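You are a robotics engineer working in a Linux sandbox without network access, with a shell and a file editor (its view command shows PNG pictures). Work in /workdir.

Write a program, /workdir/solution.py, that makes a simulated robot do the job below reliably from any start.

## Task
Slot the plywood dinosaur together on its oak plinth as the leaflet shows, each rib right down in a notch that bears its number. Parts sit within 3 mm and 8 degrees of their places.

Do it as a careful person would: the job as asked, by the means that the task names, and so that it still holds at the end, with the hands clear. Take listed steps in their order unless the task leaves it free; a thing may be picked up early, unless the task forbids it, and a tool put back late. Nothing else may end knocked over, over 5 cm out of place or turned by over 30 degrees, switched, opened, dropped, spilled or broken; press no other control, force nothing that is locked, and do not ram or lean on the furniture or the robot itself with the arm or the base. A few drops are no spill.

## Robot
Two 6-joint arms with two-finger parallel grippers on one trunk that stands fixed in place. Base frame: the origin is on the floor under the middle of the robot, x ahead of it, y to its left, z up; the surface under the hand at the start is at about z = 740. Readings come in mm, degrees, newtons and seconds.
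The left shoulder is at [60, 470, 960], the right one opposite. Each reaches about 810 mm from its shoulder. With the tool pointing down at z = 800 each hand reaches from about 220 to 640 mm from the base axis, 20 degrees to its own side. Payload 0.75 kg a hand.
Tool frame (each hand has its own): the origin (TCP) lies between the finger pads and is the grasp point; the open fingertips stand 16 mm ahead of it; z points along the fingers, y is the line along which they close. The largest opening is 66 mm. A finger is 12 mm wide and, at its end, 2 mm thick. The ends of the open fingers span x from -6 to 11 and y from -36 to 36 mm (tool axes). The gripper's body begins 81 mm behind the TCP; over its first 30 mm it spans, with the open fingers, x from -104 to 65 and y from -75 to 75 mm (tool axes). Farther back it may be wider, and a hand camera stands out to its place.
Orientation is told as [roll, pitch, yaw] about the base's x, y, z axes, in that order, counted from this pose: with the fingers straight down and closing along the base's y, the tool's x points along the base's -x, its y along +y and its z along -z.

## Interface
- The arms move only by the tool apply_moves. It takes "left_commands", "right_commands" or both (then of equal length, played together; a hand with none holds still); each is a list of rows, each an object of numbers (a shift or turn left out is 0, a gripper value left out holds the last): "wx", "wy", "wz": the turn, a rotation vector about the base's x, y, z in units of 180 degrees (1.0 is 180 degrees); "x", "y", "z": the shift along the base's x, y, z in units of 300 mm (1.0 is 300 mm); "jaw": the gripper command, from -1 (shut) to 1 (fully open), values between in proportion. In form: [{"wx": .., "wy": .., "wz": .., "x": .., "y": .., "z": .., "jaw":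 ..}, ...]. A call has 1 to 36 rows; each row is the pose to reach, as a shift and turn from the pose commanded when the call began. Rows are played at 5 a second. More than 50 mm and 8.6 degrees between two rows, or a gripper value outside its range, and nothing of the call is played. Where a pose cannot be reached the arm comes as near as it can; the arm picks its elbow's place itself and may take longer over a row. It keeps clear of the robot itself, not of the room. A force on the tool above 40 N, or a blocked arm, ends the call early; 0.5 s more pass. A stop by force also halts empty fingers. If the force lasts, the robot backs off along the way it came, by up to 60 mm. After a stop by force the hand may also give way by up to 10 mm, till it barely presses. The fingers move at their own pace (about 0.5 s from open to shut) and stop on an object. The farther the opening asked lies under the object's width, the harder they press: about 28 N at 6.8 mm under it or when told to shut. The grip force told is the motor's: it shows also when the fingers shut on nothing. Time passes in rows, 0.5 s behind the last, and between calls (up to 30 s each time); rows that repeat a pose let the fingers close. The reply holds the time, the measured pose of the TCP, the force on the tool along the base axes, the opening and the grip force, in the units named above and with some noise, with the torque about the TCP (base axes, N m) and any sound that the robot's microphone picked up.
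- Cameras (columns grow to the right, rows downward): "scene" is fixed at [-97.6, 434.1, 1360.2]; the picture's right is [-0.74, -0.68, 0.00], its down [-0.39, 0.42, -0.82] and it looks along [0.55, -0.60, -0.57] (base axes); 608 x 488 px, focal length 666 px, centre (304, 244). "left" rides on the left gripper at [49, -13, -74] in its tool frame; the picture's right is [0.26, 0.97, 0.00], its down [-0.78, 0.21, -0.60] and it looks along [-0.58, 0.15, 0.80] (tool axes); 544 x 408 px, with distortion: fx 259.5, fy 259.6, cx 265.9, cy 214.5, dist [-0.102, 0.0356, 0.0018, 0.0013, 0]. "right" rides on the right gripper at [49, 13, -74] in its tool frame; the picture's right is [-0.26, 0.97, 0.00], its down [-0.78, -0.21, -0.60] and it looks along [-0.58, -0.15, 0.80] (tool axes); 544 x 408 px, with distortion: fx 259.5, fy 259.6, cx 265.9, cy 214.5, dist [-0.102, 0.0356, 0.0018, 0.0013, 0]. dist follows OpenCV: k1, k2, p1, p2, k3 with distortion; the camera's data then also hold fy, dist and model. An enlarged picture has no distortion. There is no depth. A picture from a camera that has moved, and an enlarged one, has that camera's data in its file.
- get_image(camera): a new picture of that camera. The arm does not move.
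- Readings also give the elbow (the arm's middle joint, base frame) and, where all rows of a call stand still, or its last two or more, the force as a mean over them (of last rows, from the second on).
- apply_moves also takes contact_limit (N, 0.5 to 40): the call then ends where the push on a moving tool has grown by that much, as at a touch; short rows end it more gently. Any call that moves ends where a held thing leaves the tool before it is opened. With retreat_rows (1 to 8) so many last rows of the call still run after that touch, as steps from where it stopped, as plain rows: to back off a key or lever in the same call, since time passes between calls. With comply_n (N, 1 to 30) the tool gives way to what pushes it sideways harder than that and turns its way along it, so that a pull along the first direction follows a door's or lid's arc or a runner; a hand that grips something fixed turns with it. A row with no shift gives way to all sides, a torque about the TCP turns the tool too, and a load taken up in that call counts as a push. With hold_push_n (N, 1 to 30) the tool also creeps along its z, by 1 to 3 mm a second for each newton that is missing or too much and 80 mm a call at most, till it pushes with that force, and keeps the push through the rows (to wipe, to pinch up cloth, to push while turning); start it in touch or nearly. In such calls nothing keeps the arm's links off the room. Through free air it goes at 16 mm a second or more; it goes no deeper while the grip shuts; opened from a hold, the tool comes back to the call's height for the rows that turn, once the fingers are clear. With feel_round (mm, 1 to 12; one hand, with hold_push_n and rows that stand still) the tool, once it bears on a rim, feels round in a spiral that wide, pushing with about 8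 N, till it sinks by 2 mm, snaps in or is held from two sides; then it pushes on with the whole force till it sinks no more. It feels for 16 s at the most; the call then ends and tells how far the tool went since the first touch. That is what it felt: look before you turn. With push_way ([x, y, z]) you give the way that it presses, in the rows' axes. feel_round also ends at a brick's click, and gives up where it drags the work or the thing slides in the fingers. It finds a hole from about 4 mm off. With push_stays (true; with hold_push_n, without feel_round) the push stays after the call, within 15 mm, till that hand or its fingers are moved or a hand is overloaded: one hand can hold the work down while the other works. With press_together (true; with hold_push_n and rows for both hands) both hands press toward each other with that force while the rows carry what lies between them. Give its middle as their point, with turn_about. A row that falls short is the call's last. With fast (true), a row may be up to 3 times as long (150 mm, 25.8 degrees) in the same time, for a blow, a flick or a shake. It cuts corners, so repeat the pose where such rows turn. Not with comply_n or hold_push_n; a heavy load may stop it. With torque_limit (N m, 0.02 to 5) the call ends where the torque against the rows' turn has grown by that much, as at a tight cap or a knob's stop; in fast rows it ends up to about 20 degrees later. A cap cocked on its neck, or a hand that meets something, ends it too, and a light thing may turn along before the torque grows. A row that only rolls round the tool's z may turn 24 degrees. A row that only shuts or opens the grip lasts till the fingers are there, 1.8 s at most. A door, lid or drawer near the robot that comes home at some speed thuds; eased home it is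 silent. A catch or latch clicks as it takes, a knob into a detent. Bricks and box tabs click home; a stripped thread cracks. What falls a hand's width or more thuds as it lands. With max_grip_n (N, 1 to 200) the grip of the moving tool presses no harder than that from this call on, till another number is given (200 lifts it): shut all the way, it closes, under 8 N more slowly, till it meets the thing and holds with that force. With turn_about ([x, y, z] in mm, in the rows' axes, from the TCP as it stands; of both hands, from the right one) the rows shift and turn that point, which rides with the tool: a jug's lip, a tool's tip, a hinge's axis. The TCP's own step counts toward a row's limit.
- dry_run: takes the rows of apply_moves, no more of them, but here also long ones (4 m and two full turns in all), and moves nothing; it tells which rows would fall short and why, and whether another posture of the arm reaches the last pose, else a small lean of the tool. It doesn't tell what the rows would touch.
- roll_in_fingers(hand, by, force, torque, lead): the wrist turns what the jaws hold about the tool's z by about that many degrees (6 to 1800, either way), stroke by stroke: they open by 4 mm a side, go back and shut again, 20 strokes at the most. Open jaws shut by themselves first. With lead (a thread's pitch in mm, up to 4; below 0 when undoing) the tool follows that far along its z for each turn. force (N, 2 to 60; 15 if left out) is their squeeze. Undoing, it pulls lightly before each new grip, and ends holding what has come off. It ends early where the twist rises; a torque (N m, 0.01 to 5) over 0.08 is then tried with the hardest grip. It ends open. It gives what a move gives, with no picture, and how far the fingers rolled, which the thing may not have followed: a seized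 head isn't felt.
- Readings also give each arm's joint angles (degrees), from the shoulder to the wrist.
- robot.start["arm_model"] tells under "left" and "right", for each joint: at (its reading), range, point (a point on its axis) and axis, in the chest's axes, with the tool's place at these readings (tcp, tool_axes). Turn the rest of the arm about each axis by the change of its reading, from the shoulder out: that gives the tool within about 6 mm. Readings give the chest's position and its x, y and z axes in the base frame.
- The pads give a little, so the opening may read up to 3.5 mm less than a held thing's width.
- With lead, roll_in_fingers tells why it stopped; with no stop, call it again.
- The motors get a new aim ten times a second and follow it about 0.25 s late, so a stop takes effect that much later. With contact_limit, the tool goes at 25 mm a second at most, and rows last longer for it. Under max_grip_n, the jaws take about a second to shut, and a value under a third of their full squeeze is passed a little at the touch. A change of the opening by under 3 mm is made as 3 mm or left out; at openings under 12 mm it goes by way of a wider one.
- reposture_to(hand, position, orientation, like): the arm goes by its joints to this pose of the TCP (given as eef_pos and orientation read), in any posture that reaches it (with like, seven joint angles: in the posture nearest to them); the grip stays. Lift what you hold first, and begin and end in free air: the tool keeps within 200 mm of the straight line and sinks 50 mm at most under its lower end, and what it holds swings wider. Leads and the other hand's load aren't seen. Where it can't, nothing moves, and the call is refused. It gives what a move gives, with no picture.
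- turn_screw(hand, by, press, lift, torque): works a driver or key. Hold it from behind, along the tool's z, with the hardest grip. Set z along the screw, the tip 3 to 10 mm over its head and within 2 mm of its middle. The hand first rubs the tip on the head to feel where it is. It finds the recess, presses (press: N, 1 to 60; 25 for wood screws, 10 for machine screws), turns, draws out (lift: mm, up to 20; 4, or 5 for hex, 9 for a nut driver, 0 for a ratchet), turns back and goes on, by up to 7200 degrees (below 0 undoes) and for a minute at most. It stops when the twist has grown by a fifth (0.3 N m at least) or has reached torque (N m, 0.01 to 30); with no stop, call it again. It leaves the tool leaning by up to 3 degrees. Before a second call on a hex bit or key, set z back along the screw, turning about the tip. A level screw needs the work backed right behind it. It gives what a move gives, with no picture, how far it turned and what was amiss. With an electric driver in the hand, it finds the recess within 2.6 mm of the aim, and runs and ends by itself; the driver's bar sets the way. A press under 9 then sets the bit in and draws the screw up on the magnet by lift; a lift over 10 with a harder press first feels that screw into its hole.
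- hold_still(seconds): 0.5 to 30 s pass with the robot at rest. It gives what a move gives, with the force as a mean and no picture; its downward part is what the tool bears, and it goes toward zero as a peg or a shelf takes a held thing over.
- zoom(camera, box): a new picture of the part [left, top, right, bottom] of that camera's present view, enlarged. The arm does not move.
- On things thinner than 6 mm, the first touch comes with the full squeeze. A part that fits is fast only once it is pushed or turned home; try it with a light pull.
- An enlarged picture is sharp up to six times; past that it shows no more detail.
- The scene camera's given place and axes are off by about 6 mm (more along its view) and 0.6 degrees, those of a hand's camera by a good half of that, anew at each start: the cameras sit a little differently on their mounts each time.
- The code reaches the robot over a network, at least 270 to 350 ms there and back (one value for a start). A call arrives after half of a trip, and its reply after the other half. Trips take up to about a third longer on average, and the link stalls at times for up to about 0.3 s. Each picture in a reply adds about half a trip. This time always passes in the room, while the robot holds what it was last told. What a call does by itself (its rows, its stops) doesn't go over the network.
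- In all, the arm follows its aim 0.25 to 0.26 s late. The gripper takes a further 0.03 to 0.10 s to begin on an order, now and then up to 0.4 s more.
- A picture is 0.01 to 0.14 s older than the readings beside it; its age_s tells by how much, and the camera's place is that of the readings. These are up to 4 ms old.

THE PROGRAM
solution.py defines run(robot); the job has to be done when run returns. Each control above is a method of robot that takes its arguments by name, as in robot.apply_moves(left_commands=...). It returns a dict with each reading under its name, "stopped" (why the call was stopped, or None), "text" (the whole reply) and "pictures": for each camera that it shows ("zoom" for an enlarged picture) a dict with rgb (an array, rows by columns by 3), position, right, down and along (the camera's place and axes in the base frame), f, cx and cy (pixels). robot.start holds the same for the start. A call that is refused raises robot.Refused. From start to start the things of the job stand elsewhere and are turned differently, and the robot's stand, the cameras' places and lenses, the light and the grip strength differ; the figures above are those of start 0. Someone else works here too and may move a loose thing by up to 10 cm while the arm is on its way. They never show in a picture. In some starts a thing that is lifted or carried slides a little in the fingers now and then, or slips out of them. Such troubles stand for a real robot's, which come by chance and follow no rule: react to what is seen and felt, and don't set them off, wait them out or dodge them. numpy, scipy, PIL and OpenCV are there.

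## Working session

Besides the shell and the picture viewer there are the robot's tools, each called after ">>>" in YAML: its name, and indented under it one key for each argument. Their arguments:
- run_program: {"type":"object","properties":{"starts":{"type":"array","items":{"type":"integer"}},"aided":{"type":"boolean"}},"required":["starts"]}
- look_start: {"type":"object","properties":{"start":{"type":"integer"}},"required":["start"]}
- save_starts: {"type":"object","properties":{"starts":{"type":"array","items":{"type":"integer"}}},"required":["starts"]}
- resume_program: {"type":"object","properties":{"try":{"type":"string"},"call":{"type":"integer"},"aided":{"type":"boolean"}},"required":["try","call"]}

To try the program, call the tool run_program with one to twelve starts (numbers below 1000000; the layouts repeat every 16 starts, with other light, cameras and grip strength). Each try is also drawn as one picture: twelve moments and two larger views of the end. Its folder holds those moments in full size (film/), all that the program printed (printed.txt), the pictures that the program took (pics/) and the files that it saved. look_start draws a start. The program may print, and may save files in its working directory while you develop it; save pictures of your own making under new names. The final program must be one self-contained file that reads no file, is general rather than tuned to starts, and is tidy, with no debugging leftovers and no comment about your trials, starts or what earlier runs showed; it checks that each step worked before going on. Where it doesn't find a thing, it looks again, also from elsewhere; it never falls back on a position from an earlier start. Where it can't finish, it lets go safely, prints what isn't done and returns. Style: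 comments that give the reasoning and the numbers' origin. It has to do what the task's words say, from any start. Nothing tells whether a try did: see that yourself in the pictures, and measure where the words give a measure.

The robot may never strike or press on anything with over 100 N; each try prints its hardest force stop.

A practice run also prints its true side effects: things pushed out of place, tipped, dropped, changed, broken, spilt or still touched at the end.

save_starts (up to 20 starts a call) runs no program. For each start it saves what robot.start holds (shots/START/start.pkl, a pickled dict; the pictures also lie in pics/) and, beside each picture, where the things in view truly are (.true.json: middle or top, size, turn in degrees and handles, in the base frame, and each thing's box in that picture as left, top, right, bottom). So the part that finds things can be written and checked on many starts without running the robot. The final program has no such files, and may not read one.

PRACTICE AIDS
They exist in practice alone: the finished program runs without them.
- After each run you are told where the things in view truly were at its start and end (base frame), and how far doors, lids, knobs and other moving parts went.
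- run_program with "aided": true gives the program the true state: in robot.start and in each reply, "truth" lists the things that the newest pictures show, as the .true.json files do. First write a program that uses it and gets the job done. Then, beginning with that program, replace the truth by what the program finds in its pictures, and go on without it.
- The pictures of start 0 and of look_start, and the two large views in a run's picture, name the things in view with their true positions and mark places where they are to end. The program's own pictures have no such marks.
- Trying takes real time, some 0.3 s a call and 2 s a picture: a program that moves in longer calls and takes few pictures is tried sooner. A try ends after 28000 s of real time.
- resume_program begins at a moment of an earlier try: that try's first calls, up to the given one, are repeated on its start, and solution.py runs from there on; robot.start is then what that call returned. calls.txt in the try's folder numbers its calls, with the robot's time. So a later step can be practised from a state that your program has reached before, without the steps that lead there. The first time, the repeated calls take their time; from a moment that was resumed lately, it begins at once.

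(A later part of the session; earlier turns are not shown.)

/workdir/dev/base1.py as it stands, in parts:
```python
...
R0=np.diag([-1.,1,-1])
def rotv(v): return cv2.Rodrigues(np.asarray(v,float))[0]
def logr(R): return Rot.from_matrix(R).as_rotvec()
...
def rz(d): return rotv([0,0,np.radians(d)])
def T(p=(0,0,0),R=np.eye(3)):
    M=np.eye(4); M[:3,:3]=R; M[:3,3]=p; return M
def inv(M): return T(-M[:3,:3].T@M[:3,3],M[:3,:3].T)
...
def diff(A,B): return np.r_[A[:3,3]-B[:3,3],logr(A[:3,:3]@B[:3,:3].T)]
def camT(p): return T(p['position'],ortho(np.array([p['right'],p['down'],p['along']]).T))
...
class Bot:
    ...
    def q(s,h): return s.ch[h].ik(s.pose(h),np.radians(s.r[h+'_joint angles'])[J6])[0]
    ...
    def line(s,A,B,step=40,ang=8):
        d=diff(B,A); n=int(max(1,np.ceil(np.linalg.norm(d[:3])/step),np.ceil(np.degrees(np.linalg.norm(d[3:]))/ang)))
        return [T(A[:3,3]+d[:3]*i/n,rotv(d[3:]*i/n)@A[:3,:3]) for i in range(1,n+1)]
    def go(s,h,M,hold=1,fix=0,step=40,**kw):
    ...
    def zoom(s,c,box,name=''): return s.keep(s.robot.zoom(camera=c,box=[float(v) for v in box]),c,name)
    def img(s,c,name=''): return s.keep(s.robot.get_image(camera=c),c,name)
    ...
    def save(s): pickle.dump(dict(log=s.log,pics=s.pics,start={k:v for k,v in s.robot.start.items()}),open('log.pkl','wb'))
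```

View /tmp/a.png

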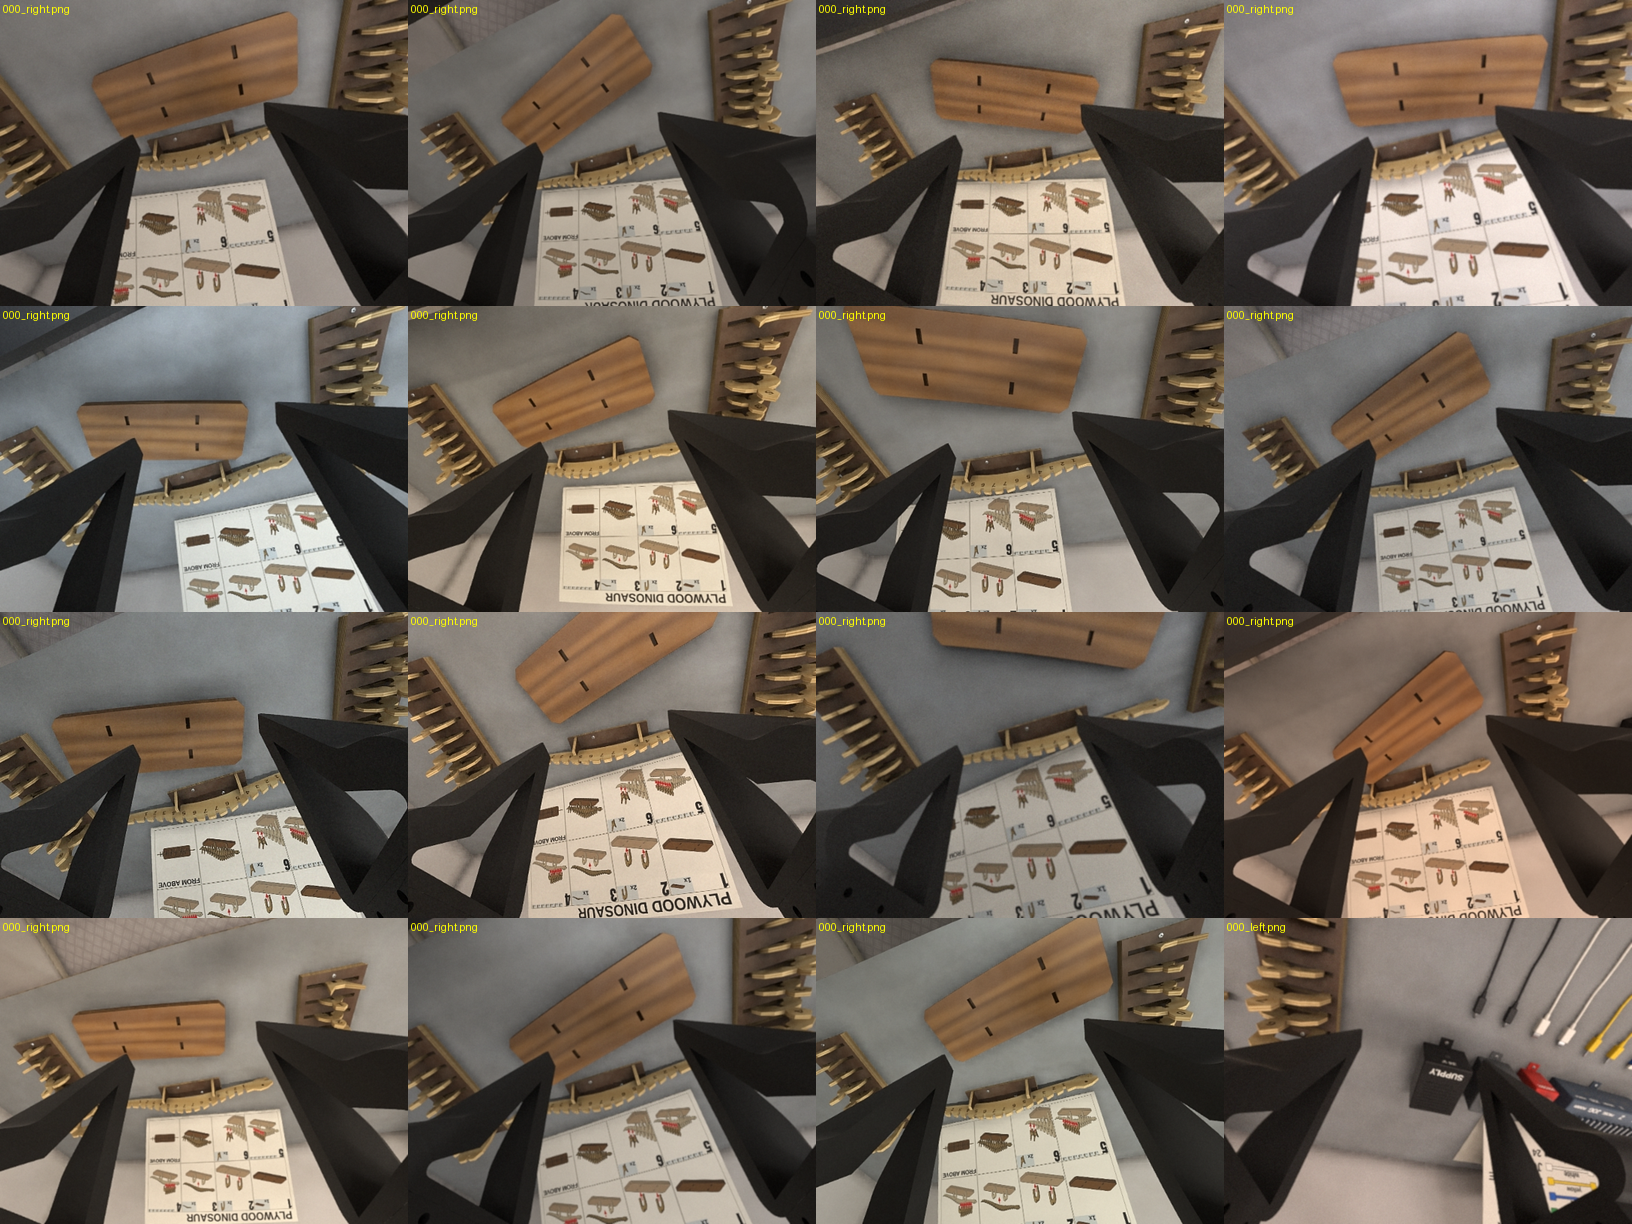

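```bash
cd /workdir; cat > dev/vis1.py <<'EOF'
from base1 import *
def ap(M,P): return np.asarray(P,float)@M[:3,:3].T+M[:3,3]
BACK,FACE,EDGE,DARK,HOLE,OAK,OAKSIDE,RIM=range(8)
COL=np.log(np.array([[125,125,123],[175,140,75],[210,172,105],[92,70,56],[35,24,15],[155,100,52],[90,55,28],[130,100,55]],float))
class Shape:
    def __init__(s,outline,thick,flat=False,holes=(),cap=FACE,side=EDGE,step=2.0):
        s.B=np.eye(3) if flat else np.array([[1.,0,0],[0,0,-1],[0,1,0]])   # columns a,b,n
        s.lo,s.hi=(-thick,0.) if flat else (-thick/2,thick/2)
        s.cap,s.side=cap,side
        o=np.array(outline,float)
        if np.sum(o[:,0]*np.roll(o[:,1],-1)-o[:,1]*np.roll(o[:,0],-1))<0: o=o[::-1]
        s.o=o; s.e=np.roll(o,-1,0)-o; s.holes=[np.array(h,float) for h in holes]
        s.box=np.array([[*o.min(0),s.lo],[*o.max(0),s.hi]])
        P=[];D=[];I=[]
        def add(a,b,key):
            L=np.linalg.norm(b-a); n=max(1,round(L/step))
            for k in range(n): P.append(a+(b-a)*(k+.5)/n); D.append((b-a)/L); I.append((*key,(k+.5)/n))
        for i,(a,b) in enumerate(zip(o,o+s.e)):
            for w in(s.lo,s.hi): add(np.r_[a,w],np.r_[b,w],(0,i))
            add(np.r_[a,s.lo],np.r_[a,s.hi],(1,i))
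        for j,h in enumerate(s.holes):
            c=[(h[0],h[1]),(h[2],h[1]),(h[2],h[3]),(h[0],h[3])]
            for i in range(4): add(np.r_[c[i],s.hi],np.r_[c[(i+1)%4],s.hi],(2+j,i))
        s.P=np.array(P)@s.B.T; s.D=np.array(D)@s.B.T; s.I=np.array(I)
    def cast(s,o,d):
        o=o@s.B; d=d@s.B; d=np.where(np.abs(d)<1e-9,1e-9,d)
        t=(s.box[:,None]-o)/d; lo=t.min(0); hi=t.max(0)
        k=np.flatnonzero((lo.max(1)<hi.min(1))&(hi.min(1)>0))
        out=np.full(len(d),np.inf); face=np.zeros(len(d),int); mat=np.zeros(len(d),int)
        if len(k)==0: return out,face,mat
        d=d[k]; tin=np.maximum(lo[k,2],0)[:,None]; tout=hi[k,2][:,None]; w=s.o-o[:2]
        den=d[:,:1]*s.e[:,1]-d[:,1:2]*s.e[:,0]; den[den==0]=1e-12
        te=(w[:,0]*s.e[:,1]-w[:,1]*s.e[:,0])/den
        u=(w[:,0]*d[:,1:2]-w[:,1]*d[:,:1])/den
        ok=(u>=0)&(u<1)
        inside=(ok&(te<tin)).sum(1)%2==1
        te=np.where(ok&(te>=tin)&(te<tout),te,np.inf)
        out[k]=np.where(inside,tin[:,0],te.min(1)); face[k]=np.where(inside,-1,te.argmin(1))
        m=np.where(inside,s.cap,s.side)
        x=o[:2]+tin*d[:,:2]
        for h in s.holes: m[inside&(x>h[:2]).all(1)&(x<h[2:]).all(1)]=HOLE
        mat[k]=m
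        return out,face,mat
def cast(scene,d):
    best=np.full(len(d),np.inf); who=np.full(len(d),-1); face=np.zeros(len(d),int); mat=np.zeros(len(d),int)
    for i,(sh,M) in enumerate(scene):
        t,f,m=sh.cast(-M[:3,3]@M[:3,:3],d@M[:3,:3]); k=t<best
        best[k]=t[k]; who[k]=i; face[k]=f[k]; mat[k]=m[k]
    return best,who,face,mat
class Pic:
    def __init__(s,p):
        s.p=p; rgb=np.asarray(p['rgb']); s.f=p['f']; s.c=np.array([p['cx'],p['cy']]); s.read=camT(p)
        if 'dist' in p:
            K=np.array([[p['f'],0,p['cx']-.5],[0,p['fy'],p['cy']-.5],[0,0,1]]); K2=K.copy(); K2[1,1]=p['f']
            mx,my=cv2.initUndistortRectifyMap(K,np.array(p['dist']),None,K2,rgb.shape[1::-1],cv2.CV_32FC1)
            rgb=cv2.remap(rgb,mx,my,cv2.INTER_CUBIC)
        s.c=s.c-.5
        s.rgb=rgb; s.im=rgb.astype(np.float32)+6; s.mask=np.zeros(rgb.shape[:2],np.uint8); s.grads={}
    def uv(s,X): return X[...,:2]/X[...,2:]*s.f+s.c
    def ray(s,u): u=np.asarray(u,float); return np.c_[(u-s.c)/s.f,np.ones(len(u))]
    def free(s,u,m=3):
        h,w=s.mask.shape; ok=(u[:,0]>m)&(u[:,1]>m)&(u[:,0]<w-1-m)&(u[:,1]<h-1-m)
        i=u[ok].round().astype(int); ok[ok]=s.mask[i[:,1],i[:,0]]==0
        return ok
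    def at(s,im,u): return cv2.remap(im,u[...,0].astype(np.float32),u[...,1].astype(np.float32),cv2.INTER_LINEAR,borderMode=cv2.BORDER_REPLICATE)
def edges(pic,scene,ids,clear=2.0):
    X=np.vstack([ap(scene[i][1],scene[i][0].P) for i in ids]); D=np.vstack([scene[i][0].D@scene[i][1][:3,:3].T for i in ids])
    own=np.concatenate([np.full(len(scene[i][0].P),i) for i in ids]); idx=np.concatenate([np.arange(len(scene[i][0].P)) for i in ids])
    k=np.flatnonzero(X[:,2]>20); k=k[pic.free(pic.uv(X[k]))]
    k=k[cast(scene,X[k])[0]>1-0.15/X[k,2]]
    X=X[k];D=D[k];own=own[k];idx=idx[k]
    u=pic.uv(X); t=pic.uv(X+D*0.1)-u; L=np.linalg.norm(t,axis=1); t/=L[:,None]+1e-9; n=np.c_[t[:,1],-t[:,0]]
    _,who,face,mat=(a.reshape(4,-1) for a in cast(scene,pic.ray(np.vstack([u+n*o for o in(-clear,-.05,.05,clear)]))))
    ok=(mat[0]==mat[1])&(mat[2]==mat[3])&((who[1]!=who[2])|(face[1]!=face[2])|(mat[1]!=mat[2]))&(L*X[:,2]/pic.f>0.025)
    return dict(X=X[ok],u=u[ok],n=n[ok],a=mat[1][ok],b=mat[2][ok],own=own[ok],idx=idx[ok],same=(who[1]==who[2])[ok])
def draw(pic,scene,ids=None,k=2,box=None):
    im=cv2.resize(pic.rgb,None,fx=k,fy=k,interpolation=cv2.INTER_CUBIC)
    im[cv2.resize(pic.mask,None,fx=k,fy=k,interpolation=cv2.INTER_NEAREST)>0,2]=90
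    E=edges(pic,scene,range(len(scene)) if ids is None else ids,0.05)
    for u in (E['u']+.5)*k-.5: cv2.circle(im,(int(u[0]*16),int(u[1]*16)),14,(0,255,255),-1,cv2.LINE_AA,4)
    if box: im=im[box[1]*k:box[3]*k,box[0]*k:box[2]*k]
    return im
def show(ims,f='/tmp/a.png',cols=2):
    h=max(i.shape[0] for i in ims); w=max(i.shape[1] for i in ims); r=(len(ims)+cols-1)//cols
    m=np.zeros((h*r,w*min(cols,len(ims)),3),np.uint8)
    for k,i in enumerate(ims): m[k//cols*h:k//cols*h+i.shape[0],k%cols*w:k%cols*w+i.shape[1]]=i
    cv2.imwrite(f,m[...,::-1])
WH=np.linalg.inv(np.ones((3,3))*0.3**2+np.eye(3)*0.04**2)
def jac(pic,X,M):
    # d(u)/d(xi), xi=(shift, turn) in frame M
    z=X[:,2]; A=np.zeros((len(X),2,3)); A[:,0,0]=A[:,1,1]=pic.f/z; A[:,:,2]=-X[:,:2]*(pic.f/z**2)[:,None]
    A=A@M[:3,:3]; L=ap(inv(M),X)
    return np.concatenate([A,np.cross(L[:,None,:],A)],2)
def step(M,xi): return M@T(xi[:3],rotv(xi[3:]))
def match(pic,E,reach):
    s=np.arange(-reach-1,reach+1.01,0.5); n=E['n']; t=np.c_[-n[:,1],n[:,0]]
    U=E['u'][:,None]+n[:,None]*s[None,:,None]
    prof=sum(pic.at(pic.im,U+t[:,None]*o) for o in(-1.2,0,1.2))
    g=(prof[:,4:]-prof[:,:-4])/prof.mean(1,keepdims=True); s=s[2:-2]
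    d=COL[E['b']]-COL[E['a']]; w=d@WH; q=(w*d).sum(1); w/=np.maximum(q,1e-6)[:,None]
    r=np.einsum('nsc,nc->ns',g,w)
    plain=q<4
    r[plain]=np.abs(g[plain].mean(2))/0.3
    r2=r*np.exp(-0.5*(s/(reach*.9))**2)
    k=np.clip(r2.argmax(1),1,len(s)-2); i=np.arange(len(k)); a,b,c=r[i,k-1],r[i,k],r[i,k+1]
    off=s[k]+np.clip(0.25*(a-c)/np.minimum(a-2*b+c,-1e-6),-1,1)
    return off,np.clip(b/0.4,0,1)*(b>=a*.95)*(b>=c*.95),plain
def refine(pics,scene,ids,M,sig=(20,20,20,.1,.1,.1),reaches=(8,5,3,2,2),plainw=0.3):
    # scene in camera frame; M the frame (camera frame) in which the ids move together
    M0=M; scene=list(scene); rel=[inv(M)@scene[i][1] for i in ids]; W=np.diag(1/np.array(sig,float)**2)
    for reach in reaches:
        J=[];r=[];w=[]
        for pic in pics:
            E=edges(pic,scene,ids)
            if len(E['u'])==0: continue
            off,conf,plain=match(pic,E,reach)
            J.append(np.einsum('nk,nkj->nj',E['n'],jac(pic,E['X'],M))); r.append(off); w.append(conf*np.where(plain,plainw*(reach<=3),1))
        J=np.vstack(J); r=np.concatenate(r); w=np.concatenate(w)
        D=inv(M0)@M; x0=np.r_[D[:3,3],logr(D[:3,:3])]; xi=np.zeros(6)
        for c in(reach,reach/2,reach/4,max(.4,reach/6)):
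            ww=w/(1+((r-J@xi)/c)**2)**2*0.3
            H=J.T@(J*ww[:,None])+W; xi=np.linalg.solve(H,J.T@(ww*r)-W@x0)
        M=step(M,xi)
        for i,L in zip(ids,rel): scene[i]=(scene[i][0],M@L)
    res=r-J@xi
    return M,dict(n=len(r),good=float(((np.abs(res)<1)&(w>.2)).mean()),rms=float(np.sqrt(np.average(res**2,weights=ww))),sd=np.sqrt(np.diag(np.linalg.inv(H))),H=H)
def pnp(pic,P,u,M):
    from scipy.optimize import least_squares
    r=least_squares(lambda x:(pic.uv(ap(step(M,x),P))-np.array(u)).ravel(),np.zeros(6),x_scale=[1,1,1,.01,.01,.01])
    return step(M,r.x),r.fun
def rectify(pic,M,a,b,o,ra,rb,k=4,grid=10):
    A,B=np.meshgrid(np.arange(ra[0],ra[1],1/k),np.arange(rb[1],rb[0],-1/k))
    X=ap(M,np.array(o)+A[...,None]*np.array(a)+B[...,None]*np.array(b))
    u=pic.uv(X).astype(np.float32); im=cv2.remap(pic.rgb,u[...,0],u[...,1],cv2.INTER_CUBIC)
    if grid:
        ov=im.copy()
        for x in range(int(np.ceil(ra[0]/grid))*grid,int(ra[1]),grid):
            c=int(round((x-ra[0])*k)); cv2.line(ov,(c,0),(c,im.shape[0]),(0,255,255),1); cv2.putText(im,str(x),(c+2,10),0,.35,(255,255,0))
        for y in range(int(np.ceil(rb[0]/grid))*grid,int(rb[1]),grid):
            c=int(round((rb[1]-y)*k)); cv2.line(ov,(0,c),(im.shape[1],c),(0,255,255),1); cv2.putText(im,str(y),(2,c-2),0,.35,(255,255,0))
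        im=cv2.addWeighted(im,.75,ov,.25,0)
    return im
def plinth(c=10,mu=66,mv=29,w=7,l=19,L=160,Wd=60):
    o=[(sx*a,sy*b) for sx,sy,r in((1,1,0),(-1,1,1),(-1,-1,0),(1,-1,1)) for a,b in ([(Wd,L-c),(Wd-c,L)][::-1] if r else [(Wd,L-c),(Wd-c,L)])]
    return Shape(o,22,True,[(a*mv-l/2,b*mu-w/2,a*mv+l/2,b*mu+w/2) for a in(-1,1) for b in(-1,1)],OAK,OAKSIDE,3)
EOF
cat > /tmp/t.py <<'EOF'
import sys; sys.path.insert(0,'dev')
from vis1 import *
d=pickle.load(open('runs/004_start0/log.pkl','rb'))
W=T([410,-139,762]); sh=plinth(); ims=[]
for i in (0,25):
    pic=Pic(d['pics'][i]); M=inv(pic.read)@W
    t=time.time(); M,q=refine([pic],[(sh,M)],[0],M,reaches=(25,20,15,8,5,3,2,2)); print(time.time()-t,{k:v for k,v in q.items() if k!='H'})
    ims.append(draw(pic,[(sh,M)],k=1)); ims.append(rectify(pic,M,(0,1,0),(-1,0,0),(0,0,0),(-170,170),(-70,70),k=3,grid=20))
    e=diff(W@inv(M),pic.read); print(e[:3],np.degrees(e[3:]))
show(ims)
EOF
python3 /tmp/t.py
```

```text
0.02622532844543457 {'n': 250, 'good': 0.62, 'rms': 0.16323731938101815, 'sd': array([0.65, 0.52, 0.46, 0.01, 0.02, 0.01])}
[ 1.58 -6.42  1.01] [ 0.53 -0.55  0.15]
0.023767948150634766 {'n': 350, 'good': 0.6828571428571428, 'rms': 0.15206057687547256, 'sd': array([0.47, 0.61, 0.78, 0.01, 0.03, 0.  ])}
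[-0.68 -2.73 -2.87] [-0.55 -0.61 -0.56]
```

View /tmp/a.png

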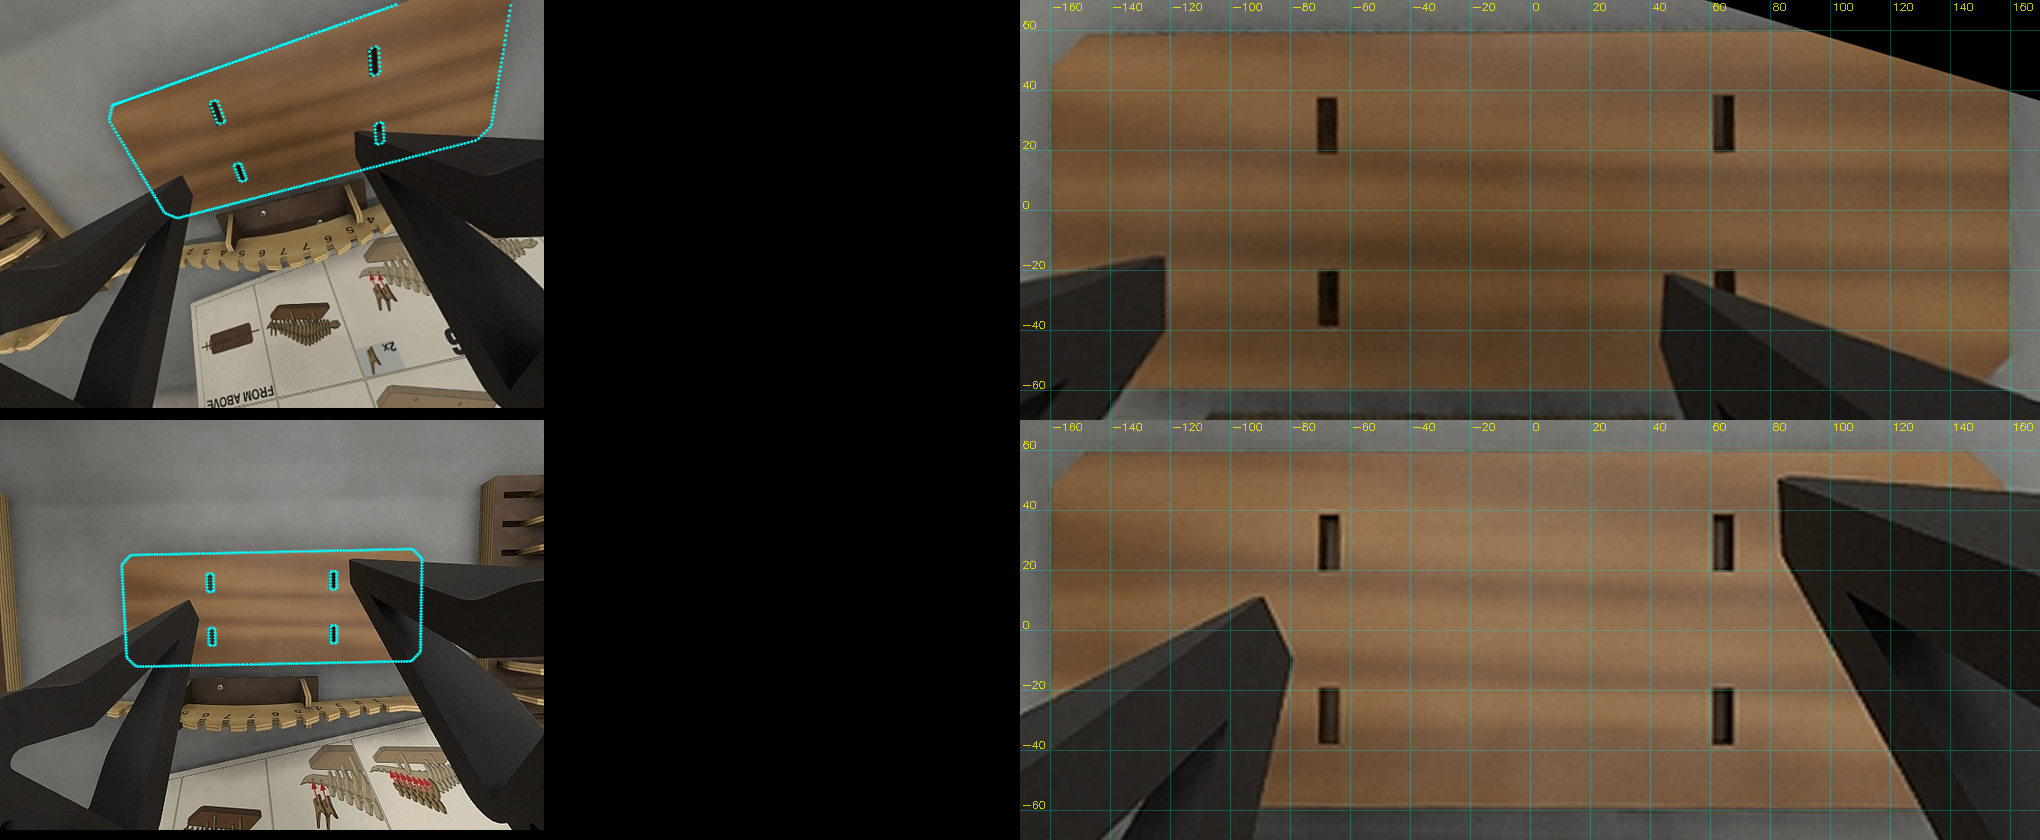

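```bash
cd /workdir; cat >> dev/vis1.py <<'EOF'
def darkmask(pic,thr=62):
    b=cv2.GaussianBlur(pic.rgb,(0,0),1).astype(float)
    m=((b.max(2)<thr)&(b[...,0]-b[...,2]<14)).astype(np.uint8)
    m=cv2.morphologyEx(m,cv2.MORPH_OPEN,np.ones((3,3)))
    n,l,st,_=cv2.connectedComponentsWithStats(m)
    m=np.isin(l,[i for i in range(1,n) if st[i,4]>2500]).astype(np.uint8)
    pic.mask=cv2.dilate(m,np.ones((9,9)))
    return pic
def shapefit(views,make,par,sig,free,reaches=(4,3,2,2,2),psig=(20,20,20,.1,.1,.1),plainw=0.3):
    """views: list of [pics, M]; make(par)->list of (shape,pose) in the object's frame; the first `free` solids give edges."""
    par=np.array(par,float); p0=par.copy(); n=len(par); V=len(views)
    for reach in reaches:
        base=make(par); Js=[];r=[];w=[]
        # vertex-level derivative of every sample
        dP=[]
        for k in range(n):
            p=par.copy(); p[k]+=1e-3; alt=make(p); dP.append([ (ap(b[1],resample(b[0],a[0]))-ap(a[1],a[0].P))/1e-3 for a,b in zip(base[:free],alt)])
        dP=[np.stack([dP[k][i] for k in range(n)],2) for i in range(free)]
        for v,(pics,M) in enumerate(views):
            sc=[(s,M@L) for s,L in base]
            for pic in pics:
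                E=edges(pic,sc,range(free))
                if len(E['u'])==0: continue
                off,conf,plain=match(pic,E,reach); J=np.einsum('nk,nkj->nj',E['n'],jac(pic,E['X'],M))
                G=np.stack([dP[o][i] for o,i in zip(E['own'],E['idx'])])
                A=np.zeros((len(J),n+6*V)); A[:,:n]=np.einsum('nj,njk->nk',J[:,:3],G); A[:,n+6*v:n+6*v+6]=J
                Js.append(A); r.append(off); w.append(conf*np.where(plain,plainw,1))
        J=np.vstack(Js); r=np.concatenate(r); w=np.concatenate(w); W=np.diag(1/np.r_[np.ones(n)*sig,np.tile(psig,V)]**2); x=np.zeros(J.shape[1]); x0=np.r_[par-p0,np.zeros(6*V)]
        for c in(reach,reach/2,reach/4,.5):
            ww=w/(1+((r-J@x)/c)**2)**2; H=J.T@(J*ww[:,None])+W; x=np.linalg.solve(H,J.T@(ww*r)-W@x0)
        par+=x[:n]
        for v in range(V): views[v][1]=step(views[v][1],x[n+6*v:n+6*v+6])
    return par,np.sqrt(np.diag(np.linalg.inv(H)))[:n]*.5,np.sqrt(np.average((r-J@x)**2,weights=ww))
def resample(b,a):
    # samples of shape a carried over to the slightly different shape b
    kind,i,f=a.I[:,0].astype(int),a.I[:,1].astype(int),a.I[:,2]; L=a.P@a.B; out=L.copy(); N=len(a.o)
    k=kind==0; out[k,:2]=b.o[i[k]]+b.e[i[k]]*f[k,None]; out[k,2]=np.where(np.abs(L[k,2]-a.lo)<1e-6,b.lo,b.hi)
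    k=kind==1; out[k,:2]=b.o[i[k]]; out[k,2]=b.lo+(b.hi-b.lo)*f[k]
    for j,h in enumerate(b.holes):
        c=np.array([(h[0],h[1]),(h[2],h[1]),(h[2],h[3]),(h[0],h[3])]); k=kind==2+j
        out[k,:2]=c[i[k]]+(c[(i[k]+1)%4]-c[i[k]])*f[k,None]
    return out@a.B.T
def plinth2(p):
    c,c2,y1,y2,mv,w,l,Wd=p; L=160
    o=[(sx*a,sy*b) for sx,sy,r in((1,1,0),(-1,1,1),(-1,-1,0),(1,-1,1)) for a,b in ([(Wd,L-c),(Wd-c2,L)][::-1] if r else [(Wd,L-c),(Wd-c2,L)])]
    return [(Shape(o,22,True,[(a*mv-l/2,b-w/2,a*mv+l/2,b+w/2) for a in(-1,1) for b in(y1,y2)],OAK,OAKSIDE,3),np.eye(4))]
EOF
cat > /tmp/t.py <<'EOF'
import sys,json; sys.path.insert(0,'dev')
from vis1 import *
d=pickle.load(open('runs/004_start0/log.pkl','rb'))
W=T([410,-139,762]); par=[12,12,-68,64,29,7,19,60]; sh=plinth2(par)[0][0]
views=[]
for ii in ([24,25],[26,27,28],[29,30,31],[32,33,34],[0],[8]):
    pics=[darkmask(Pic(d['pics'][i])) for i in ii]; M=inv(pics[0].read)@W
    M,q=refine(pics[:1],[(sh,M)],[0],M,reaches=(25,20,15,8,5,3,2,2))
    M,q=refine(pics,[(sh,M)],[0],M); views.append([pics,M])
    e=diff(W@inv(M),pics[0].read); print(ii,q['good'],q['rms'],e[:3],np.degrees(e[3:]))
print(shapefit(views,plinth2,par,3,1))
for s in range(16):
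    st=pickle.load(open(f'shots/{s}/start.pkl','rb')); t=[t for c in('scene','right') for t in json.load(open(f'shots/{s}/pics/000_{c}.true.json'))['things'] if 'plinth' in t['name']][0]
    W=T(np.array(t['centre'])+[0,0,11],rz(t['yaw']-90)); pic=darkmask(Pic(st['pictures']['right']))
    par=[12,12,-66,66,29,7,19,60]; sh=plinth2(par)[0][0]; M=inv(pic.read)@W
    M,q=refine([pic],[(sh,M)],[0],M,reaches=(25,20,15,8,5,3,2,2))
    v=[[[pic],M]]; p,sd,rms=shapefit(v,plinth2,par,np.array([.01,.01,3,3,.01,1,1,.01]),1); e=diff(W@inv(v[0][1]),pic.read)
    print(s,t['yaw'],p[2:4],p[5:7],round(rms,2),round(q['good'],2),e[:3],np.degrees(e[3:]))
EOF
python3 /tmp/t.py
```

```text
[24, 25] 0.8782435129740519 0.1636668530249488 [ 0.2  -0.01 -2.2 ] [-0.9  -0.46 -0.47]
[26, 27, 28] 0.8769230769230769 0.16275890218296957 [-0.16 -3.31  5.67] [ 0.72 -0.25  0.34]
[29, 30, 31] 0.8962655601659751 0.16740975157569074 [-2.25 -6.35  0.07] [ 1.35 -1.84  1.02]
[32, 33, 34] 0.9493670886075949 0.15915782028248274 [ 4.4   2.25 -2.53] [-0.65 -0.35 -0.02]
[0] 0.6907630522088354 0.23659167933651384 [  2.79 -12.48   0.78] [ 1.5  -0.33  0.34]
[8] 0.8829268292682927 0.15728782298349483 [ -5.69 -12.36  -3.79] [ 1.47 -2.46  0.5 ]
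(array([ 12.03,  11.92, -66.03,  65.16,  30.11,   6.59,  19.47,  60.15]), array([0.15, 0.14, 0.22, 0.26, 0.1 , 0.05, 0.16, 0.06]), np.float64(0.18433751009127036))
0 90.0 [-68.99  68.51] [ 7.23 19.  ] 0.13 0.84 [-1.73  0.79  1.45] [-0.22 -1.25 -0.74]
1 -88.0 [-67.82  64.17] [ 6.82 18.99] 0.13 0.86 [-3.8   0.57  0.27] [ 3.73 -1.27  0.86]
2 108.0 [-71.77  68.45] [ 6.71 19.  ] 0.11 0.81 [-1.47  9.86 -0.21] [-0.58  0.77 -4.36]
3 71.0 [-63.95  68.53] [ 6.99 19.  ] 0.19 0.84 [ 3.28 -8.73  3.04] [-2.25 -0.22  1.62]
4 80.0 [-64.58  63.57] [ 6.71 19.01] 0.15 0.76 [-5.93 -3.59  0.23] [ 1.45 -0.53 -0.16]
5 -109.0 [-66.47  64.55] [ 6.96 18.98] 0.13 0.91 [ 1.11 -7.06 -2.82] [ 2.63  0.6  -3.82]
6 101.0 [-66.09  66.02] [ 7.   19.01] 0.17 0.31 [-217.9   -62.57 -128.49] [  4.69 -38.23   3.36]
7 -108.0 [-64.39  67.96] [ 6.98 19.  ] 0.14 0.89 [-5.01  5.35 -2.35] [-2.15 -3.37  3.13]
8 -71.0 [-67.51  64.59] [ 6.93 18.99] 0.13 0.77 [-8.07 -5.89  0.48] [ 1.34 -2.39  0.26]
9 76.0 [-68.32  63.98] [ 6.98 18.99] 0.14 0.88 [-0.66  2.13  6.23] [ 4.83  0.77 -3.06]
10 -71.0 [-66.31  64.2 ] [ 6.86 19.  ] 0.14 0.95 [ 1.78 -0.53  0.18] [-1.31 -1.1   0.92]
11 66.0 [-64.71  64.74] [ 6.65 18.99] 0.23 0.85 [-9.13 11.3  10.6 ] [-0.63 -0.56 -3.31]
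12 -70.0 [-67.95  61.39] [ 6.82 19.01] 0.12 0.71 [-5.    3.23  5.69] [ 2.82 -1.46 -3.54]
13 -99.0 [-67.81  61.05] [ 6.96 19.  ] 0.17 0.85 [ 0.34  2.9  -2.67] [-1.14 -4.16  1.91]
14 -77.0 [-67.1  63.6] [ 7.02 19.  ] 0.13 0.77 [-0.38 -3.69  7.56] [ 3.94  1.77 -3.61]
15 -78.0 [-64.19  63.25] [ 6.81 18.99] 0.11 0.81 [ 8.65 -5.45 -4.1 ] [-0.4   1.99 -1.1 ]
```

>>> look_start:
  start: 8

```text
t: 0.0
left_eef_pos: [339.1, 101.5, 1026.0]
left_orientation: [0.8, 0.5, -0.1]
left_force: [-0.9, -0.2, 0.6]
left_ft_torque: [0.02, 0.01, 0.01]
left_finger_gap: 66.0
left_gripper_force: 0.0
left_joint angles: [52.9, 21.6, 0.0, 66.8, 0.0, 92.6, 52.7]
left_elbow: [160.0, 338.1, 1217.0]
right_eef_pos: [349.8, -229.6, 1052.7]
right_orientation: [-0.4, 0.5, 0.0]
right_force: [-0.5, -0.1, -0.3]
right_ft_torque: [-0.01, -0.03, 0.02]
right_finger_gap: 66.0
right_gripper_force: 0.1
right_joint angles: [39.6, 3.7, 0.0, 86.9, 0.0, 90.0, 39.6]
right_elbow: [121.2, -420.1, 1255.9]
chest position: [-0.1, 0.1, 960.0]
chest axes: [[1.0, 0.0, 0.0], [0.0, 1.0, 0.0], [0.0, 0.0, 1.0]]
pictures: runs/005_start8/pics/000_scene.png, runs/005_start8/pics/000_right.png, runs/005_start8/pics/000_left.png
```

```bash
cd /workdir; cat > /tmp/t.py <<'EOF'
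import sys,json; sys.path.insert(0,'dev')
from vis1 import *
from scipy.optimize import least_squares
d=pickle.load(open('runs/004_start0/log.pkl','rb'))
W=T([410,-139,762]); par=[12,12,-66,66,29,7,19,60]; sh=plinth2(par)[0][0]
def resid(pics,M,sh):
    out={}
    for pic in pics:
        E=edges(pic,[(sh,M)],[0]); off,conf,plain=match(pic,E,4)
        I=sh.I[E['idx']]; 
        J=np.einsum('nk,nkj->nj',E['n'],jac(pic,E['X'],M))
        for k in sorted(set(map(tuple,I[:,:2].astype(int)))):
            m=(I[:,0]==k[0])&(I[:,1]==k[1])&(conf>.3)
            if m.sum()>2:
                ax=np.abs(J[m,:2]).mean(0).argmax()
                print('   ',tuple(map(int,k)),m.sum(),'at',sh.P[E['idx'][m]].mean(0),'axis',ax,'mm %.2f'%np.median(off[m]/J[m,ax]),'px %.2f sd %.2f'%(np.median(off[m]),off[m].std()))
for ii in ([25],[24],[8]):
    pics=[darkmask(Pic(d['pics'][i])) for i in ii]; M=inv(pics[0].read)@W
    M,q=refine(pics[:1],[(sh,M)],[0],M,reaches=(25,20,15,8,8,8,8,8,8,8,8,5))
    e=diff(W@inv(M),pics[0].read); print(ii,q['good'],q['rms'],e[:3],np.degrees(e[3:]))
    resid(pics,M,sh)
EOF
python3 /tmp/t.py
```

```text
[25] 0.8433734939759037 0.2450581369829806 [ 2.   -3.07 -3.04] [-0.47 -0.04 -0.56]
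    (0, 2) 5 at [-55. 153.   0.] axis 1 mm -1.20 px 0.81 sd 0.06
    (0, 3) 99 at [-60.   0.   0.] axis 0 mm -0.05 px -0.04 sd 0.20
    (0, 4) 6 at [ -54. -154.    0.] axis 1 mm 0.02 px 0.01 sd 0.04
    (0, 5) 22 at [ -15. -160.    0.] axis 1 mm -0.03 px -0.03 sd 0.13
    (0, 7) 53 at [60.   47.84  0.  ] axis 0 mm 0.04 px -0.04 sd 0.17
    (2, 0) 6 at [-29.  -69.5   0. ] axis 1 mm 1.31 px 1.22 sd 0.28
    (2, 2) 3 at [-29.53 -62.5    0.  ] axis 1 mm -2.38 px 2.21 sd 1.32
    (3, 0) 6 at [-29.   62.5   0. ] axis 1 mm -0.14 px -0.13 sd 0.17
    (3, 2) 3 at [-27.42  69.5    0.  ] axis 1 mm -0.79 px 0.74 sd 0.46
    (4, 0) 6 at [ 29.  -69.5   0. ] axis 1 mm 1.13 px 1.04 sd 0.23
    (4, 2) 5 at [ 27.42 -62.5    0.  ] axis 1 mm -2.73 px 2.52 sd 0.04
    (5, 0) 6 at [29.  62.5  0. ] axis 1 mm -0.19 px -0.18 sd 0.04
    (5, 2) 6 at [29.  69.5  0. ] axis 1 mm 0.29 px -0.27 sd 0.06
[24] 0.7936507936507936 0.25341867538314117 [ 1.83 -1.69 -2.42] [-0.64 -0.12 -0.53]
    (0, 2) 5 at [-55. 153.   0.] axis 0 mm 0.79 px 0.58 sd 0.02
    (0, 3) 99 at [-60.   0.   0.] axis 0 mm -0.05 px -0.05 sd 0.23
    (0, 4) 6 at [ -54. -154.    0.] axis 0 mm -0.19 px -0.14 sd 0.12
    (0, 5) 23 at [ -13.5 -160.     0. ] axis 1 mm 0.09 px 0.09 sd 0.16
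    (0, 7) 55 at [60.   44.85  0.  ] axis 0 mm 0.04 px -0.04 sd 0.15
    (2, 0) 6 at [-29.  -69.5   0. ] axis 1 mm 1.55 px 1.56 sd 0.21
    (2, 2) 3 at [-29.53 -62.5    0.  ] axis 1 mm -2.07 px 2.07 sd 1.60
    (3, 0) 6 at [-29.   62.5   0. ] axis 1 mm 0.49 px 0.49 sd 0.39
    (3, 2) 6 at [-29.   69.5   0. ] axis 1 mm -2.69 px 2.71 sd 1.94
    (4, 0) 5 at [ 29.95 -69.5    0.  ] axis 1 mm 1.62 px 1.61 sd 0.14
    (4, 2) 6 at [ 29.  -62.5   0. ] axis 1 mm -2.13 px 2.12 sd 1.20
    (5, 0) 6 at [29.  62.5  0. ] axis 1 mm 0.35 px 0.35 sd 0.09
    (5, 2) 6 at [29.  69.5  0. ] axis 1 mm -3.66 px 3.65 sd 0.05
[8] 0.9033816425120773 0.2338099067707897 [-2.07 -5.63 -0.56] [ 0.44 -1.43  0.02]
    (0, 0) 6 at [ 54. 154.   0.] axis 0 mm 0.05 px -0.04 sd 0.07
    (0, 1) 12 at [ 30. 160.   0.] axis 1 mm -0.04 px 0.05 sd 0.20
    (0, 4) 5 at [ -53. -155.    0.] axis 1 mm 0.70 px 0.78 sd 0.09
    (0, 5) 32 at [   0. -160.    0.] axis 1 mm -0.11 px -0.13 sd 0.09
    (0, 6) 6 at [  54. -154.    0.] axis 0 mm -0.40 px 0.24 sd 0.07
    (0, 7) 99 at [60. -0.  0.] axis 0 mm -0.01 px 0.01 sd 0.22
    (2, 0) 6 at [-29.  -69.5   0. ] axis 1 mm -0.13 px -0.18 sd 0.13
    (2, 2) 6 at [-29.  -62.5   0. ] axis 1 mm -0.40 px 0.54 sd 1.59
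    (4, 0) 5 at [ 27.42 -69.5    0.  ] axis 1 mm 0.53 px 0.58 sd 0.29
    (4, 2) 6 at [ 29.  -62.5   0. ] axis 1 mm 0.26 px -0.29 sd 0.10
    (5, 0) 6 at [29.  62.5  0. ] axis 1 mm -0.09 px -0.11 sd 0.30
    (5, 2) 6 at [29.  69.5  0. ] axis 1 mm 0.53 px -0.64 sd 0.13
```

View /workdir/runs/005_start8/pics/000_scene.png

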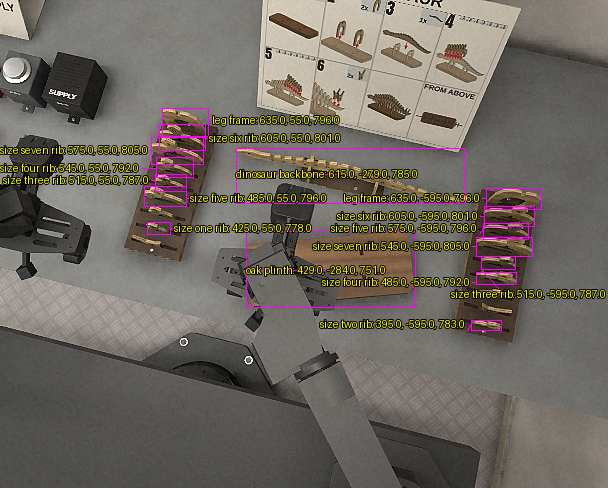

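```bash
cd /workdir; cat dev/base1.py > solution.py; cat >> solution.py <<'EOF'
def run(robot):
    b=Bot(robot)
    tr={t['name']+('L' if t['centre'][1]>-200 else 'R')*('leg' in t['name']):np.array(t['centre']) for t in robot.start['truth']}
    b.go('left',T([300,600,1100],R0)); b.go('right',T([200,-800,1150],R0))
    p=b.img('scene','all'); C=camT(p)
    def z(P,size,name):
        X=inv(C)@np.r_[P,1]; u=X[:2]/X[2]*p['f']+[p['cx'],p['cy']]; r=size/2/X[2]*p['f']
        box=np.clip([u[0]-r,u[1]-r*.8,u[0]+r,u[1]+r*.8],0,[608,488,608,488])
        b.zoom('scene',box,name)
    z(tr['oak plinth'],380,'plinth')
    for s in(-1,1): z(tr['oak plinth']+[0,s*90,0],220,'plinth%d'%s)
    B=tr['dinosaur backbone']
    z(B,500,'bb')
    for s in(-150,0,150): z(B+[0,s,0],190,'bb%d'%s)
    for n in 'LR':
        L=tr['leg frame'+n]; z(L+[-120,0,-20],380,'rack'+n); z(L+[-210,0,-20],200,'rackf'+n); z(L+[-30,0,-10],200,'rackb'+n)
    z(B+[170,-30,120],500,'leaf')
    for dy in(-110,60):
        for dz in(40,130): z(B+[110+dz*.7,dy,dz],230,'leaf%d_%d'%(dy,dz))
    b.save()
EOF
```

```text
(no output)
```

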